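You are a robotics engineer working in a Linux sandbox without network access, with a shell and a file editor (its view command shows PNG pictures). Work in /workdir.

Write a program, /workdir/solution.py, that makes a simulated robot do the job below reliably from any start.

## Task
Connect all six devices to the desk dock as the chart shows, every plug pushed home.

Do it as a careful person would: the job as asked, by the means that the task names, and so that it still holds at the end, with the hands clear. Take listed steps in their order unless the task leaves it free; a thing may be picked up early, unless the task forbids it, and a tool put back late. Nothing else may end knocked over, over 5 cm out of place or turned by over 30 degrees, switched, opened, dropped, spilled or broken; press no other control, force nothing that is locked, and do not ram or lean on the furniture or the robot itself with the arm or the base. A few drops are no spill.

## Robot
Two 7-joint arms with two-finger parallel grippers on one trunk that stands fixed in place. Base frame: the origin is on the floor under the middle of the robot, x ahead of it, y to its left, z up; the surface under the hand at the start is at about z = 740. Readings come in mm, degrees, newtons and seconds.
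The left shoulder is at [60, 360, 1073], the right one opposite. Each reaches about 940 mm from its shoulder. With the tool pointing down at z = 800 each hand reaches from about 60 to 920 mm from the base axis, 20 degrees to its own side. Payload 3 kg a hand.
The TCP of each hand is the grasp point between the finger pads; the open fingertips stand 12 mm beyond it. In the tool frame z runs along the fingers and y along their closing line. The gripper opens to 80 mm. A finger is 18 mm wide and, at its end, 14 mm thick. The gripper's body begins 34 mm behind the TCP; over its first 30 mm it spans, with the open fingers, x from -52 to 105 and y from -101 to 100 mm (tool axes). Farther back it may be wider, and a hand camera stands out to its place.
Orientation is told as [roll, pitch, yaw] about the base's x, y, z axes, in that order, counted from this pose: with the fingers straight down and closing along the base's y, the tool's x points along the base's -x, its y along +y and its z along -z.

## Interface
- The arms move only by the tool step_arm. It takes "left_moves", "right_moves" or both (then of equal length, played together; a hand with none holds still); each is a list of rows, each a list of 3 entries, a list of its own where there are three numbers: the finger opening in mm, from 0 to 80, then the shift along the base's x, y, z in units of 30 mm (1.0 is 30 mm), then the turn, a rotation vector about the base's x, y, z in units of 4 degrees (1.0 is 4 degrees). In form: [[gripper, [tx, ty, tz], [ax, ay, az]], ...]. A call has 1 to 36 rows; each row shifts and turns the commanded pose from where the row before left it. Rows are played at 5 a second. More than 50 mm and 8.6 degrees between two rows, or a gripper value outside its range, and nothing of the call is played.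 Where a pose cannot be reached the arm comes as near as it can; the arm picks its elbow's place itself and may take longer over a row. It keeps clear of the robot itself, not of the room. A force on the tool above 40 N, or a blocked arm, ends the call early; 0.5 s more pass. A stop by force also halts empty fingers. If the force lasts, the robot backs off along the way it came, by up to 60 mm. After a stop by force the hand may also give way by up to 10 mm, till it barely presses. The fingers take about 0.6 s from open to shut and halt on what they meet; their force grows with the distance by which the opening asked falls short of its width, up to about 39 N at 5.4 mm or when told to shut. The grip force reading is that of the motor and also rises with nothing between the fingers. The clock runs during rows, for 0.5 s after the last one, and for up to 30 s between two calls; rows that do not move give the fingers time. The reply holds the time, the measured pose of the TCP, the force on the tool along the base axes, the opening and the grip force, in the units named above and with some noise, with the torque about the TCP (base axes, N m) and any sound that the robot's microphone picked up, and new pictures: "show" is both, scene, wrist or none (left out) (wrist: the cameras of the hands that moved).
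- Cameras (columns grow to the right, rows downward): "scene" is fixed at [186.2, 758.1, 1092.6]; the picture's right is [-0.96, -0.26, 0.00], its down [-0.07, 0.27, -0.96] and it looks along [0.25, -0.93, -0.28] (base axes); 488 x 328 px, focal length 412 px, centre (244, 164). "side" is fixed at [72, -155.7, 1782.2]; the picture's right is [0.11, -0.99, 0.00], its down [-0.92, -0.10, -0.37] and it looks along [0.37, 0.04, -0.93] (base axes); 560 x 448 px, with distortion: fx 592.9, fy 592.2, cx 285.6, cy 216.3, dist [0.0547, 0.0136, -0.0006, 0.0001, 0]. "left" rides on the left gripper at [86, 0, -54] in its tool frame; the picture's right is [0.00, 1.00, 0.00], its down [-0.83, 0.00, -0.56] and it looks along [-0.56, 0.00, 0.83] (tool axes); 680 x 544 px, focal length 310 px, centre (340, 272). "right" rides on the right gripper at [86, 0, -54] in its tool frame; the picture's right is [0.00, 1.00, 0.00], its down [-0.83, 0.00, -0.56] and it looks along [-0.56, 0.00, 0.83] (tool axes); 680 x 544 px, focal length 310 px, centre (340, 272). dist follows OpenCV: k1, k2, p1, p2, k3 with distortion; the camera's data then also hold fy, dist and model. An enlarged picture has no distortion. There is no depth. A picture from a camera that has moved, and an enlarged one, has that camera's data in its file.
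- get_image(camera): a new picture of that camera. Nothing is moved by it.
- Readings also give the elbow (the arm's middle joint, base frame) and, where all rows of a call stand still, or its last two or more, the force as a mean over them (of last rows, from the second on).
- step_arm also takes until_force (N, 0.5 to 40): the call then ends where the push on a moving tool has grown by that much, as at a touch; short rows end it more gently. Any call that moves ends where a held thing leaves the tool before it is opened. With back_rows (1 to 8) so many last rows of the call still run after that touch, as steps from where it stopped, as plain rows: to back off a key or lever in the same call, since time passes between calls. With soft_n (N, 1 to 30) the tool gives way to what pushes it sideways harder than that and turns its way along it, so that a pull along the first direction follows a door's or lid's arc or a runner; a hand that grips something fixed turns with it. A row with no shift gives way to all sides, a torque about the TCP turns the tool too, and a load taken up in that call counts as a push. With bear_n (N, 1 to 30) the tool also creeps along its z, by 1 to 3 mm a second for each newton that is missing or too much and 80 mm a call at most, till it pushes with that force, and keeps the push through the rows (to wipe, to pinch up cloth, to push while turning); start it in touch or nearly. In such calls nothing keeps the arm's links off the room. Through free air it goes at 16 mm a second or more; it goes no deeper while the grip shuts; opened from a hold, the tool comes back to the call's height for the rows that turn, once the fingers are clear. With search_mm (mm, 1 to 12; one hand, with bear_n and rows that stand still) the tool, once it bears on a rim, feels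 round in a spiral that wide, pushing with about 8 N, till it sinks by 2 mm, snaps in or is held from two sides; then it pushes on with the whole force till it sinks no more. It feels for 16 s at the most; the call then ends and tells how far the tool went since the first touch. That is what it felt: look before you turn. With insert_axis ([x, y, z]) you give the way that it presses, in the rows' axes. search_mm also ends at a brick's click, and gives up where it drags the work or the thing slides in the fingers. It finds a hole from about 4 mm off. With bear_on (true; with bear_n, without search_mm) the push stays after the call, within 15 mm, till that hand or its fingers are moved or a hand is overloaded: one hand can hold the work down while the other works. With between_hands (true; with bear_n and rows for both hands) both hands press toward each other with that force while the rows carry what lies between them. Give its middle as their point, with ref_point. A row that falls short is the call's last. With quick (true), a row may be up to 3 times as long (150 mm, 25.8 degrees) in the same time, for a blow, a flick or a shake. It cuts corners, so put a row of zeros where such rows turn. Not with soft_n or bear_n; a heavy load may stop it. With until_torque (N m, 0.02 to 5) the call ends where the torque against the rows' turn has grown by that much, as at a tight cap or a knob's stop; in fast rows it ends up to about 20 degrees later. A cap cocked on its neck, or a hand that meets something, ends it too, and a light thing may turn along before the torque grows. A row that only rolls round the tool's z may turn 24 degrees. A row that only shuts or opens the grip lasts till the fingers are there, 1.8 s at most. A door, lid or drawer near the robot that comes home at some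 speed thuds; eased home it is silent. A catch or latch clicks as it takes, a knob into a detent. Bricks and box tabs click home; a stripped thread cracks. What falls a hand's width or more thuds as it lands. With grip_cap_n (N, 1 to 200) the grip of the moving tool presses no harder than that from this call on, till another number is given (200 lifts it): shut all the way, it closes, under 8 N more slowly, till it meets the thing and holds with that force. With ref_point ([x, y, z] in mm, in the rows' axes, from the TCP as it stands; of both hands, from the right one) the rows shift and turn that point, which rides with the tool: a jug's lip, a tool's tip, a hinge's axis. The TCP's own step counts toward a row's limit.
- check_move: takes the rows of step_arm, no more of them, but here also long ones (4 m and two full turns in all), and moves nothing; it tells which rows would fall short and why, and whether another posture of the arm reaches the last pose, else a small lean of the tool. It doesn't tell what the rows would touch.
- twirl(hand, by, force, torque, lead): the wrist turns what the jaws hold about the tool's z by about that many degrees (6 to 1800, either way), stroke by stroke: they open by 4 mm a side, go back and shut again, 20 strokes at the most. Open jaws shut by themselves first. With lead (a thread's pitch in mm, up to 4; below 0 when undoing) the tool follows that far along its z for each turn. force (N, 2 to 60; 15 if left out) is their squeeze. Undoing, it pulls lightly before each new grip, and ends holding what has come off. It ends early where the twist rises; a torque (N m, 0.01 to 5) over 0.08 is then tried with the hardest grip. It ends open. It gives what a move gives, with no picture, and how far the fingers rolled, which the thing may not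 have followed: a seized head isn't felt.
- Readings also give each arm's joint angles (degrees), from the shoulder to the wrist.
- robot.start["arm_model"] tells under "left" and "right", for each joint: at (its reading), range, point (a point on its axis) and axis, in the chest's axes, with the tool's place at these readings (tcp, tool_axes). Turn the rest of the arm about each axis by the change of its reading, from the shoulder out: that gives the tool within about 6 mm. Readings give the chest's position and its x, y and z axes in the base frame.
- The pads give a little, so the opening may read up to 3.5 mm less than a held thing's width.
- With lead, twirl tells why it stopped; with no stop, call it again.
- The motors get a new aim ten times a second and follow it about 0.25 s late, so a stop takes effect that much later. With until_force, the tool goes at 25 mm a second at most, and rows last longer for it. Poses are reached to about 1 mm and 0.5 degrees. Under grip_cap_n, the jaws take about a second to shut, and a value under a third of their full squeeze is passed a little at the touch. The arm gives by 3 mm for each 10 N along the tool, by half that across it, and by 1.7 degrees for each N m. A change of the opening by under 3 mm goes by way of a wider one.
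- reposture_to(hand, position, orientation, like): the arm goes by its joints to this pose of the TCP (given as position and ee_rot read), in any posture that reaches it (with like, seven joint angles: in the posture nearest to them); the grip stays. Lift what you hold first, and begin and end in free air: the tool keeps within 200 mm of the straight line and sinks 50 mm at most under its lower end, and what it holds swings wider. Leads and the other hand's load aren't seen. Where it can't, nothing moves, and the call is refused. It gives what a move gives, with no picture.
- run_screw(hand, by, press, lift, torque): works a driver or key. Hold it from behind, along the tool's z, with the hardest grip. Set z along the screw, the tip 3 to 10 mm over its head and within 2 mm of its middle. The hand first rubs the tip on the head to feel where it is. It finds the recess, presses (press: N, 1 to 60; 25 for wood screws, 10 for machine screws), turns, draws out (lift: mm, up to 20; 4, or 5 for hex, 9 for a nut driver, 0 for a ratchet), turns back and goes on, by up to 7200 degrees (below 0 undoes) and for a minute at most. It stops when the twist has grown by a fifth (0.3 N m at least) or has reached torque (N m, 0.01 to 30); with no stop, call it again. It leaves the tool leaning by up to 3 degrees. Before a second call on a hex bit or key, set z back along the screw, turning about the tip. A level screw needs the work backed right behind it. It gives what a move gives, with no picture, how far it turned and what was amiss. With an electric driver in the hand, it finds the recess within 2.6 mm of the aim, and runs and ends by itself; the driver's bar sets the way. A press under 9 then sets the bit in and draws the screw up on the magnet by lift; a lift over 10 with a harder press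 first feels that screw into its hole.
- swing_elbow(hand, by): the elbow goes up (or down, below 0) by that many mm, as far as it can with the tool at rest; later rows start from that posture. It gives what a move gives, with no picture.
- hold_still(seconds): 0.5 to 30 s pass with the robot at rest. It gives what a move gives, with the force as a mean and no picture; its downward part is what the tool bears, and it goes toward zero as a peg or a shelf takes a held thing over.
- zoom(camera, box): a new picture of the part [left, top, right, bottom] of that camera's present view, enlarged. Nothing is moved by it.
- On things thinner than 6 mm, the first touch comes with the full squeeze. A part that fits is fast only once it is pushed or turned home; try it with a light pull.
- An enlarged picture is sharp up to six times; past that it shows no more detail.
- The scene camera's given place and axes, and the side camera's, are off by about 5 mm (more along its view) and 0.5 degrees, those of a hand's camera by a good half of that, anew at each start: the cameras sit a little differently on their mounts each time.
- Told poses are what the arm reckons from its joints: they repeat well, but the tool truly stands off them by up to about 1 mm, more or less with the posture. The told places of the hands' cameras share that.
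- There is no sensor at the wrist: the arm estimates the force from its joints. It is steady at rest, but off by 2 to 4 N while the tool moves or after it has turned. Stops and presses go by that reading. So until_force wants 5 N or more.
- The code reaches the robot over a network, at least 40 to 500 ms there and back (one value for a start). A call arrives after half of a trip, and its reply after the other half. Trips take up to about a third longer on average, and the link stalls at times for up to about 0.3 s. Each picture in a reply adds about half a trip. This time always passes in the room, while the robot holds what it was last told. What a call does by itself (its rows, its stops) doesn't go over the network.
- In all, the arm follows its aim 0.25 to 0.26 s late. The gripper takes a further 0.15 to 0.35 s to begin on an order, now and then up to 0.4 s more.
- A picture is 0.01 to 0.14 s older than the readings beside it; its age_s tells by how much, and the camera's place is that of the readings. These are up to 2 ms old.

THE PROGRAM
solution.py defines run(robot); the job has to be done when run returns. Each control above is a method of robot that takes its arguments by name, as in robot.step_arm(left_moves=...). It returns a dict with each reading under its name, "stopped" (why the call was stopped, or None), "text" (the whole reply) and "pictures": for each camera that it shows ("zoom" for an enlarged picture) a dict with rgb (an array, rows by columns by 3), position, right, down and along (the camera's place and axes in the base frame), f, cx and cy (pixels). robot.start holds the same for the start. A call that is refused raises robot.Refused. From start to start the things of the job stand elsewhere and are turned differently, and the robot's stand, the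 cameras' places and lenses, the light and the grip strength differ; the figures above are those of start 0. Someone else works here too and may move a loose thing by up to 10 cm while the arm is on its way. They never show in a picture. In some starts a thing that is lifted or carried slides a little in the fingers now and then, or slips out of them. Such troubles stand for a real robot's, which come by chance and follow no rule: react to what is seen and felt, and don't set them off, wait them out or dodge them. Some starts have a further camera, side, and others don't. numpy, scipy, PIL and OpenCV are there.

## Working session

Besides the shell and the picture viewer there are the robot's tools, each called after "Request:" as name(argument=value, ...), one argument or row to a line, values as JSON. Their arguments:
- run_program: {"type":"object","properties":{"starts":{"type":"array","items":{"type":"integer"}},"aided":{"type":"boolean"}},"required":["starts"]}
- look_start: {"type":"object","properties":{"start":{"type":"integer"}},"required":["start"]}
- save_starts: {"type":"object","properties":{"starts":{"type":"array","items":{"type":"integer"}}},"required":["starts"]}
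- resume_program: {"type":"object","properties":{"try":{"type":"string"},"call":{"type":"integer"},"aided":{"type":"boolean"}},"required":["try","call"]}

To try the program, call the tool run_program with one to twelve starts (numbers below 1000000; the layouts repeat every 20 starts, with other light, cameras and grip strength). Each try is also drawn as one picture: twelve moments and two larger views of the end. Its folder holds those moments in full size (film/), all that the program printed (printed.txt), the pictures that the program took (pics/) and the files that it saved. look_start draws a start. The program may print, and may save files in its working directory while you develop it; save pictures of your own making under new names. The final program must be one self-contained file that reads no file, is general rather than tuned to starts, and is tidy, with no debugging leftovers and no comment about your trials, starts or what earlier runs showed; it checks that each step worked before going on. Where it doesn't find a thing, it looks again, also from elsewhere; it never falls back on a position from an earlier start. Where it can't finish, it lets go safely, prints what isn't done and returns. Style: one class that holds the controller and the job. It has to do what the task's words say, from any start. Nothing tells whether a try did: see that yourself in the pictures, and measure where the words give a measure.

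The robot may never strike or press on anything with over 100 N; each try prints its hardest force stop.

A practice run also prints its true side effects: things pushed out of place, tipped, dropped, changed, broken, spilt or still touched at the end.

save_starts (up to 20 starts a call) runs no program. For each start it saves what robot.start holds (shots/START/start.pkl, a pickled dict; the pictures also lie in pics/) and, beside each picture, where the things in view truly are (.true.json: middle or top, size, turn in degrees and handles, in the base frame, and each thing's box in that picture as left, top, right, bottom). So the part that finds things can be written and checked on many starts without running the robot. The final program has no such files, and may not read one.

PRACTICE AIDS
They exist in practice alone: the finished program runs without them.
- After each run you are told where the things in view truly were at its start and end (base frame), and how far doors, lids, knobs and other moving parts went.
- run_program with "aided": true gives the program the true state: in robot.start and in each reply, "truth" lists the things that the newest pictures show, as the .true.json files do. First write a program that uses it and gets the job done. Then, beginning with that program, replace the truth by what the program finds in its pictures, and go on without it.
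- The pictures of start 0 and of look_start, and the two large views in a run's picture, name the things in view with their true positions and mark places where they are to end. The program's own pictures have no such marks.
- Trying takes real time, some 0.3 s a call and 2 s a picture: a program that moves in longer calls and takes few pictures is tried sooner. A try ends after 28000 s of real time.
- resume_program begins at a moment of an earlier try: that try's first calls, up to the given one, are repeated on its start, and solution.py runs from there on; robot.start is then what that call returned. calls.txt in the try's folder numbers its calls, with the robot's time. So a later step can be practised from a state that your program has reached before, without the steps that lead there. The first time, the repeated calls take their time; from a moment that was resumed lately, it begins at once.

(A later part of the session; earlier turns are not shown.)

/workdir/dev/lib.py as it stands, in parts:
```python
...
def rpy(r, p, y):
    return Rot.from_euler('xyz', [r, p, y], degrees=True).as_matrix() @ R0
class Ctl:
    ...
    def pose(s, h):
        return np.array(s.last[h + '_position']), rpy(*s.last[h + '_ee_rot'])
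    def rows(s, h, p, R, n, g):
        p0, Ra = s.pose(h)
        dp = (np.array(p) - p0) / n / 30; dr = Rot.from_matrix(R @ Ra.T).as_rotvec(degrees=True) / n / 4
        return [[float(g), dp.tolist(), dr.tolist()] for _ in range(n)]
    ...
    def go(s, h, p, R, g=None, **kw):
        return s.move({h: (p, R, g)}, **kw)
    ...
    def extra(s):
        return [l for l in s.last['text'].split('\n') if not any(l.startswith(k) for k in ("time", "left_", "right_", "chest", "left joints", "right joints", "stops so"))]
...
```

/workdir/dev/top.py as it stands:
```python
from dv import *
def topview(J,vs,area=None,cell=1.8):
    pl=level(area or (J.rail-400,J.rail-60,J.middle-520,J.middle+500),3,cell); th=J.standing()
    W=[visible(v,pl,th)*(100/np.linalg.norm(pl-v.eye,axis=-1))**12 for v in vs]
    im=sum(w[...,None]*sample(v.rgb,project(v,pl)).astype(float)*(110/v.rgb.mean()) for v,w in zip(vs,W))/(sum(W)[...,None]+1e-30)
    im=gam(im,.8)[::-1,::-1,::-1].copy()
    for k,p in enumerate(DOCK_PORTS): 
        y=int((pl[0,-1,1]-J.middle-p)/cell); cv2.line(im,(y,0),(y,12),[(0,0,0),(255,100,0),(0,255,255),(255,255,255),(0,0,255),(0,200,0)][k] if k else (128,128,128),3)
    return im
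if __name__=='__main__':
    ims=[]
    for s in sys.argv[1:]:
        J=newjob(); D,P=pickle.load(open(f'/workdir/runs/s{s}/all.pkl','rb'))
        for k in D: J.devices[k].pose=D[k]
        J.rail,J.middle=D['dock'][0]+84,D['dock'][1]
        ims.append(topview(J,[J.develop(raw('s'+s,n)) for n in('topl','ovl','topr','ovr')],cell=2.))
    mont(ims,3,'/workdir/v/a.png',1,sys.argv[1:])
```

```bash
cd /workdir/dev; cat > e10.py <<'E'
def run(robot):
    c = Ctl(robot); c.quiet = 1
    np.set_printoptions(suppress=True, precision=0, linewidth=200)
    h = 'right'; f = open('log.txt', 'w', buffering=1)
    def rep(tag, p=None):
        L = c.last
        f.write(f"{tag} t{L['time']} miss {np.linalg.norm(c.pose(h)[0]-p):.1f} r{np.array(L[h+'_ee_rot'])} el{np.array(L[h+'_elbow'])} q{np.array(L[h+'_joint angles'])} {L['stopped'] or ''} {c.extra() or ''}\n")
    def tuck():
        P = np.array([430, -260, 1040.])
        c.go(h, P, rpy(0, 0, 0), 80, still=1); rep('stage', P)
        c.last = robot.reposture_to(hand=h, position=P.tolist(), orientation=[0, 0, 0], like=[-55, -45, 80, 145, 50, 60, -20]); rep('tuck', P)
    def chk(p, R):
        r = robot.check_move(**{h + '_moves': c.rows(h, p, R, 8, 80)})
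        f.write('   chk ' + r['text'][:330].replace('\n', ' | ') + '\n')
    chk(np.array([440, -170, 860.]), rpy(0, -43, 0))
    chk(np.array([500, -260, 800.]), rpy(0, -43, 0))
    tuck()
    for x, y, z, lean, yaw in [(420, -260, 900, 6, 0), (480, -260, 800, 43, 0), (420, -360, 830, 36, 0), (380, -360, 790, 36, 0), (350, -360, 790, 36, 0), (350, -450, 790, 36, 0), (400, -560, 790, 36, 0),
                               (480, -560, 790, 43, 0), (450, -560, 900, 6, 0), (380, -560, 790, 14, 30), (350, -400, 790, 14, -30), (330, -250, 790, 14, 0), (330, -50, 790, 14, 45), (330, 60, 790, 14, -45), (520, 60, 790, 14, 0),
                               (370, -250, 790, 36, 60), (370, -250, 790, 36, -60), (400, -380, 790, 36, -60), (400, -380, 790, 36, 60), (400, -380, 790, 14, 100), (400, -380, 790, 14, -100), (380, -300, 975, -10, 0), (780, -500, 1000, 12, 20), (480, -300, 900, 32, 0), (430, -360, 900, 36, 0)]:
        P = np.array([x, y, z * 1.]); R = rpy(0, -lean, yaw)
        chk(P, R)
        c.go(h, P, R, step=45, still=1); rep(f'{P} {lean} {yaw}', P)
        if c.last[h + '_elbow'][1] < -400:
            c.go(h, P + [0, 0, 100], rpy(0, 0, 0)); tuck()
    P = np.array([380, -400, 1150.]); c.go(h, P, rpy(0, 0, 0), still=1); rep('park', P)
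    c.last = robot.reposture_to(hand=h, position=P.tolist(), orientation=[0, 0, 0], like=[0, -44, 0, 146, 0, 78, 0]); rep('rest', P)
    f.write(c.last['text'])
E
cat lib.py e10.py > ../solution.py; tail -n +60 lib.py
```

```text
    def extra(s):
        return [l for l in s.last['text'].split('\n') if not any(l.startswith(k) for k in ("time", "left_", "right_", "chest", "left joints", "right joints", "stops so"))]
    def true(s, h, name):
        r = s.r.get_image(camera=h)
        return [(t['centre'], t['yaw'] + 90, t['tilt']) for t in r['truth'] if t['name'] == name]
def hd(a): return np.array([np.cos(np.radians(a)), np.sin(np.radians(a)), 0])
Z = np.array([0, 0, 1.])
def shift(c, h, d, step=2., still=0, **kw):
    d = np.array(d, float); n = max(1, int(np.ceil(np.linalg.norm(d) / step)))
    c.last = c.r.step_arm(**{h + '_moves': [[float(c.grip[h]), (d / n / 30).tolist(), [0, 0, 0]]] * n + [[float(c.grip[h]), [0, 0, 0], [0, 0, 0]]] * still}, **kw)
    return c.last
```

Request:
run_program(
  starts=[35],
)

```text
start 35: the program ran to its end; ended at 75 s after 56 calls; force stops 0; side effects: none; picture: runs/016_start35/film.png
truly, at the start (base frame, mm): yellow lead middle [465.0, 45.0, 742.0]; yellow plug middle [590.0, -141.0, 747.0], turned -90.0 degrees; yellow plug middle [590.0, 230.0, 747.0], turned -90.0 degrees; blue lead middle [494.0, 13.0, 742.0]; blue plug middle [588.0, -103.0, 745.0], turned -90.0 degrees; blue plug middle [588.0, 128.0, 745.0], turned -90.0 degrees; black lead middle [523.0, -9.0, 744.0]; black plug middle [563.0, -68.0, 745.0], turned -86.0 degrees; green lead middle [506.0, -334.0, 743.0]; green plug middle [579.0, -301.0, 745.0], turned -100.0 degrees; green plug middle [563.0, -391.0, 745.0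], turned -100.0 degrees; red lead middle [482.0, -332.0, 742.0]; red plug middle [570.0, -213.0, 745.0], turned -88.0 degrees; red plug middle [579.0, -444.0, 745.0], turned -88.0 degrees; white lead middle [451.0, -359.0, 742.0]; white plug middle [579.0, -175.0, 745.0], turned -91.0 degrees
truly, at the end (base frame, mm): yellow lead middle [465.0, 45.0, 742.0]; yellow plug middle [590.0, -141.0, 747.0], turned -90.0 degrees; yellow plug middle [590.0, 230.0, 747.0], turned -90.0 degrees; blue lead middle [494.0, 13.0, 742.0]; blue plug middle [588.0, -103.0, 745.0], turned -90.0 degrees; blue plug middle [588.0, 128.0, 745.0], turned -90.0 degrees; black lead middle [523.0, -9.0, 744.0]; black plug middle [563.0, -68.0, 745.0], turned -86.0 degrees; green lead middle [506.0, -334.0, 743.0]; green plug middle [579.0, -301.0, 745.0], turned -100.0 degrees; green plug middle [563.0, -391.0, 745.0], turned -100.0 degrees; red lead middle [482.0, -332.0, 742.0]; red plug middle [570.0, -213.0, 745.0], turned -88.0 degrees; red plug middle [579.0, -444.0, 745.0], turned -88.0 degrees; white lead middle [451.0, -359.0, 742.0]; white plug middle [579.0, -175.0, 745.0], turned -91.0 degrees
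    ['right hand out of reach, approached as far as the arm can: row 20 (row 20: joint 1, 3, 7 at its end (1 is at the shoulder); short by 2.0 mm and 4.0 degrees)']
move right [ 380. -300.  975.] got [ 397. -374.  793.] [1.4, -14.2, -121.7] F [-0.5, -0.1, -1.5] w 80.0 t 62.3 None q [-162.8, -9.3, 161.4, 160.3, -31.4, 19.6, -209.4]
    ['right hand out of reach, approached as far as the arm can: row 1 (row 1: joint 1, 3, 7 at its end (1 is at the shoulder); short by 6.0 mm and 4.0 degrees)']
move right [ 780. -500. 1000.] got [ 405. -377.  796.] [2.7, -14.6, -118.8] F [-1.2, 1.0, -2.8] w 80.0 t 63.6 None q [-161.7, -9.3, 159.9, 159.6, -35.2, 19.4, -209.2]
    ['right hand out of reach, approached as far as the arm can: row 1 (row 1: joint 1, 3, 7 at its end (1 is at the shoulder); short by 13.0 mm and 4.0 degrees)']
move right [ 480. -300.  900.] got [ 419. -360.  816.] [6.2, -18.4, -95.8] F [-1.5, -0.3, -3.0] w 80.0 t 65.4 None q [-160.9, -5.8, 160.5, 159.2, -58.7, 19.9, -209.0]
    ['right hand out of reach, approached as far as the arm can: row 4 (row 4: joint 1, 3, 7 at its end (1 is at the shoulder); short by 6.0 mm and 4.0 degrees)']
move right [ 430. -360.  900.] got [ 421. -360.  837.] [8.8, -24.1, -70.6] F [-1.6, -0.2, -2.5] w 80.0 t 67.4 None q [-157.7, -1.2, 154.9, 160.3, -88.5, 17.9, -208.6]
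    ['right hand out of reach, approached as far as the arm can: row 5 (row 5: joint 1, 7 at its end (1 is at the shoulder); short by 8.0 mm and 7.0 degrees)']
move right [ 380. -400. 1150.] got [ 421. -360.  838.] [8.8, -24.1, -70.1] F [-1.6, 0.2, -2.6] w 80.0 t 68.4 None q [-157.7, -1.0, 154.7, 160.4, -88.6, 17.8, -209.0]
    ['right hand out of reach, approached as far as the arm can: row 1 (row 1: joint 1, 7 at its end (1 is at the shoulder); short by 28.0 mm and 6.0 degrees)']
```

```bash
cd /workdir; cut -c1-330 runs/016_start35/log.txt | head -64
```

```text
   chk every row is in reach
   chk every row is in reach
stage t2.5 miss 0.8 r[-0.  0.  0.] el[ -16. -347. 1390.] q[  3. -28.  12. 151.   6.  56.  10.]  
tuck t4.8 miss 0.4 r[ 0.  0. -0.] el[ -34. -166. 1319.] q[-46. -48.  55. 148.  41.  70. -18.]  
   chk every row is in reach
[ 420. -260.  900.] 6 0 t6.8 miss 0.9 r[ 0. -6.  0.] el[  12. -176. 1339.] q[-50. -36.  77. 160.  59.  39. -24.]  
   chk every row is in reach
[ 480. -260.  800.] 43 0 t9.3 miss 0.7 r[ -0. -43.   0.] el[  49.  -55. 1190.] q[-74. -62. 117. 148. 156.  29. -86.]  
   chk every row is in reach
[ 420. -360.  830.] 36 0 t11.2 miss 0.3 r[  0. -36.  -0.] el[  58.  -81. 1242.] q[-73. -54. 105. 165. 143.  39. -90.]  
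   chk every row is in reach
[ 380. -360.  790.] 36 0 t12.8 miss 0.8 r[  0. -36.   0.] el[  51.  -69. 1222.] q[-73. -56. 116. 168. 156.  42. -94.]  
   chk every row is in reach
[ 350. -360.  790.] 36 0 t14.2 miss 0.1 r[ -0. -36.  -0.] el[  27.  -76. 1232.] q[-68. -53. 117. 172. 160.  41. -94.]  
   chk every row is in reach
[ 350. -450.  790.] 36 0 t16.0 miss 0.8 r[  0. -36.   0.] el[ 142.  -79. 1217.] q[ -91.  -57.  113.  174.  152.   59. -109.]  
   chk every row is in reach
[ 400. -560.  790.] 36 0 t17.8 miss 0.8 r[ -0. -36.   0.] el[ 275. -128. 1154.] q[-119.  -70.  110.  161.  139.   74. -112.]  
   chk every row is in reach
[ 480. -560.  790.] 43 0 t19.4 miss 0.8 r[ -0. -43.   0.] el[ 288. -140. 1150.] q[-122.  -71.  111.  151.  145.   71. -110.]  
   chk every row is in reach
[ 450. -560.  900.] 6 0 t21.9 miss 0.4 r[ 0. -6.  0.] el[ 258. -120. 1172.] q[-114.  -72.   87.  145.   84.   76.  -80.]  
   chk every row is in reach
[ 380. -560.  790.] 14 30 t24.1 miss 0.2 r[  0. -14.  30.] el[ 288. -144. 1161.] q[-122.  -70.  103.  154.  105.   75. -128.]  
   chk every row is in reach
[ 350. -400.  790.] 14 -30 t27.1 miss 1.0 r[ -0. -14. -30.] el[  88.  -84. 1246.] q[-80. -51. 112. 167. 114.  36. -43.]  
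   chk every row is in reach
[ 330. -250.  790.] 14 0 t29.4 miss 1.4 r[  0. -14.   0.] el[ -25. -117. 1274.] q[-54. -45. 113. 166. 115.  30. -47.]  
   chk every row is in reach
[330. -50. 790.] 14 45 t32.0 miss 0.3 r[  0. -14.  45.] el[ -59. -119. 1258.] q[-48. -48. 115. 149. 102.  35. -64.]  
   chk every row is in reach
[330.  60. 790.] 14 -45 t35.8 miss 0.3 r[ -0. -14. -45.] el[ -90.  -90. 1178.] q[-47. -65. 113. 128.  66.  51.  67.]  
   chk every row is in reach
[520.  60. 790.] 14 0 t38.5 miss 0.6 r[  0. -14.   0.] el[  65.  -50. 1174.] q[-78. -64. 120. 111.  71.  40.   5.]  
   chk every row is in reach
[ 370. -250.  790.] 36 60 t41.6 miss 0.6 r[  0. -36.  60.] el[  57.  -87. 1253.] q[ -72.  -51.  106.  168.  130.   70. -134.]  
   chk every row is in reach
[ 370. -250.  790.] 36 -60 t46.5 miss 0.6 r[  0. -36. -60.] el[ 140. -103. 1258.] q[-97. -43. 145. 134. 156. -26. -44.]  
   chk every row is in reach
[ 400. -380.  790.] 36 -60 t48.3 miss 0.9 r[  0. -36. -60.] el[ 177. -113. 1253.] q[-103.  -46.  135.  144.  146.   -9.  -46.]  
   chk every row is in reach
[ 400. -380.  790.] 36 60 t53.2 miss 0.9 r[ -0. -36.  60.] el[ 182.  -59. 1107.] q[ -98.  -80.  105.  163.  124.  104. -141.]  
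   chk every row is in reach
[ 400. -380.  790.] 14 100 t55.8 miss 0.8 r[  0. -14. 100.] el[ 146.  -47. 1106.] q[ -91.  -81.  101.  155.  100.   91. -166.]  
   chk right hand would fall short: row 7, 8 (row 7: joint 1, 3, 7 at its end (1 is at the shoulder); short by 2.0 mm and 7.0 degrees; another posture of the arm reaches the last pose)
[ 400. -380.  790.] 14 -100 t61.1 miss 2.6 r[   2.  -14. -125.] el[ 196. -347. 1369.] q[-164.  -10.  162.  160.  -30.   19. -208.]  ['right hand out of reach, approached as far as the arm can: row 20 (row 20: joint 1, 3, 7 at its end (1 is at the shoulder); short by 2.0 mm and 4.0 degrees)']
   chk right hand would fall short: row 1, 2, 3, 4, 5, 6, 7, 8 (row 1: joint 1, 3, 7 at its end (1 is at the shoulder); short by 22.0 mm and 14.0 degrees; another posture of the arm reaches the last pose)
[ 380. -300.  975.] -10 0 t62.3 miss 197.6 r[   1.  -14. -122.] el[ 190. -347. 1372.] q[-163.   -9.  161.  160.  -31.   20. -209.]  ['right hand out of reach, approached as far as the arm can: row 1 (row 1: joint 1, 3, 7 at its end (1 is at the shoulder); short by 6.0 mm and 4.0 degrees)']
   chk right hand would fall short: row 1, 2, 3, 4, 5, 6, 7, 8 (row 1: joint 1, 3, 7 at its end (1 is at the shoulder); short by 49.0 mm and 15.0 degrees; another posture of the arm reaches the last pose)
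[ 780. -500. 1000.] 12 20 t63.6 miss 444.4 r[   3.  -15. -119.] el[ 190. -347. 1372.] q[-162.   -9.  160.  160.  -35.   19. -209.]  ['right hand out of reach, approached as far as the arm can: row 1 (row 1: joint 1, 3, 7 at its end (1 is at the shoulder); short by 13.0 mm and 4.0 degrees)']
   chk right hand would fall short: row 2, 3, 4, 5, 6, 7 (row 2: joint 1, 3, 7 at its end (1 is at the shoulder); short by 11.0 mm and 7.0 degrees; another posture of the arm reaches the last pose)
[ 480. -300.  900.] 32 0 t65.4 miss 119.8 r[  6. -18. -96.] el[ 172. -350. 1380.] q[-161.   -6.  160.  159.  -59.   20. -209.]  ['right hand out of reach, approached as far as the arm can: row 4 (row 4: joint 1, 3, 7 at its end (1 is at the shoulder); short by 6.0 mm and 4.0 degrees)']
   chk right hand would fall short: row 3 (row 3: joint 1, 7 at its end (1 is at the shoulder); short by 10.0 mm and 9.0 degrees; another posture of the arm reaches the last pose)
[ 430. -360.  900.] 36 0 t67.4 miss 63.5 r[  9. -24. -71.] el[ 149. -362. 1387.] q[-158.   -1.  155.  160.  -88.   18. -209.]  ['right hand out of reach, approached as far as the arm can: row 5 (row 5: joint 1, 7 at its end (1 is at the shoulder); short by 8.0 mm and 7.0 degrees)']
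park t68.4 miss 317.1 r[  9. -24. -70.] el[ 147. -362. 1388.] q[-158.   -1.  155.  160.  -89.   18. -209.]  ['right hand out of reach, approached as far as the arm can: row 1 (row 1: joint 1, 7 at its end (1 is at the shoulder); short by 28.0 mm and 6.0 degrees)']
rest t74.5 miss 0.3 r[0. 0. 0.] el[ -99. -361. 1358.] q[ -2. -44.  -4. 146.  -3.  78.  -4.]  
time: 74.5
left_position: [658.5, 161.6, 1036.1]
left_ee_rot: [0.0, 0.0, 0.1]
left_wrist_force: [-0.7, -0.8, 0.7]
left_wrist_torque: [0.06, -0.12, 0.08]
left_gripper_width: 80.0
left_grasp_force: 0.0
left_joint angles: [12.8, 16.0, 6.1, 102.7, -1.9, 61.4, 19.6]
```

```bash
cd /workdir/dev; python top.py 21 36 22 30 25 28 31 39 38
```

```text
(no output)
```

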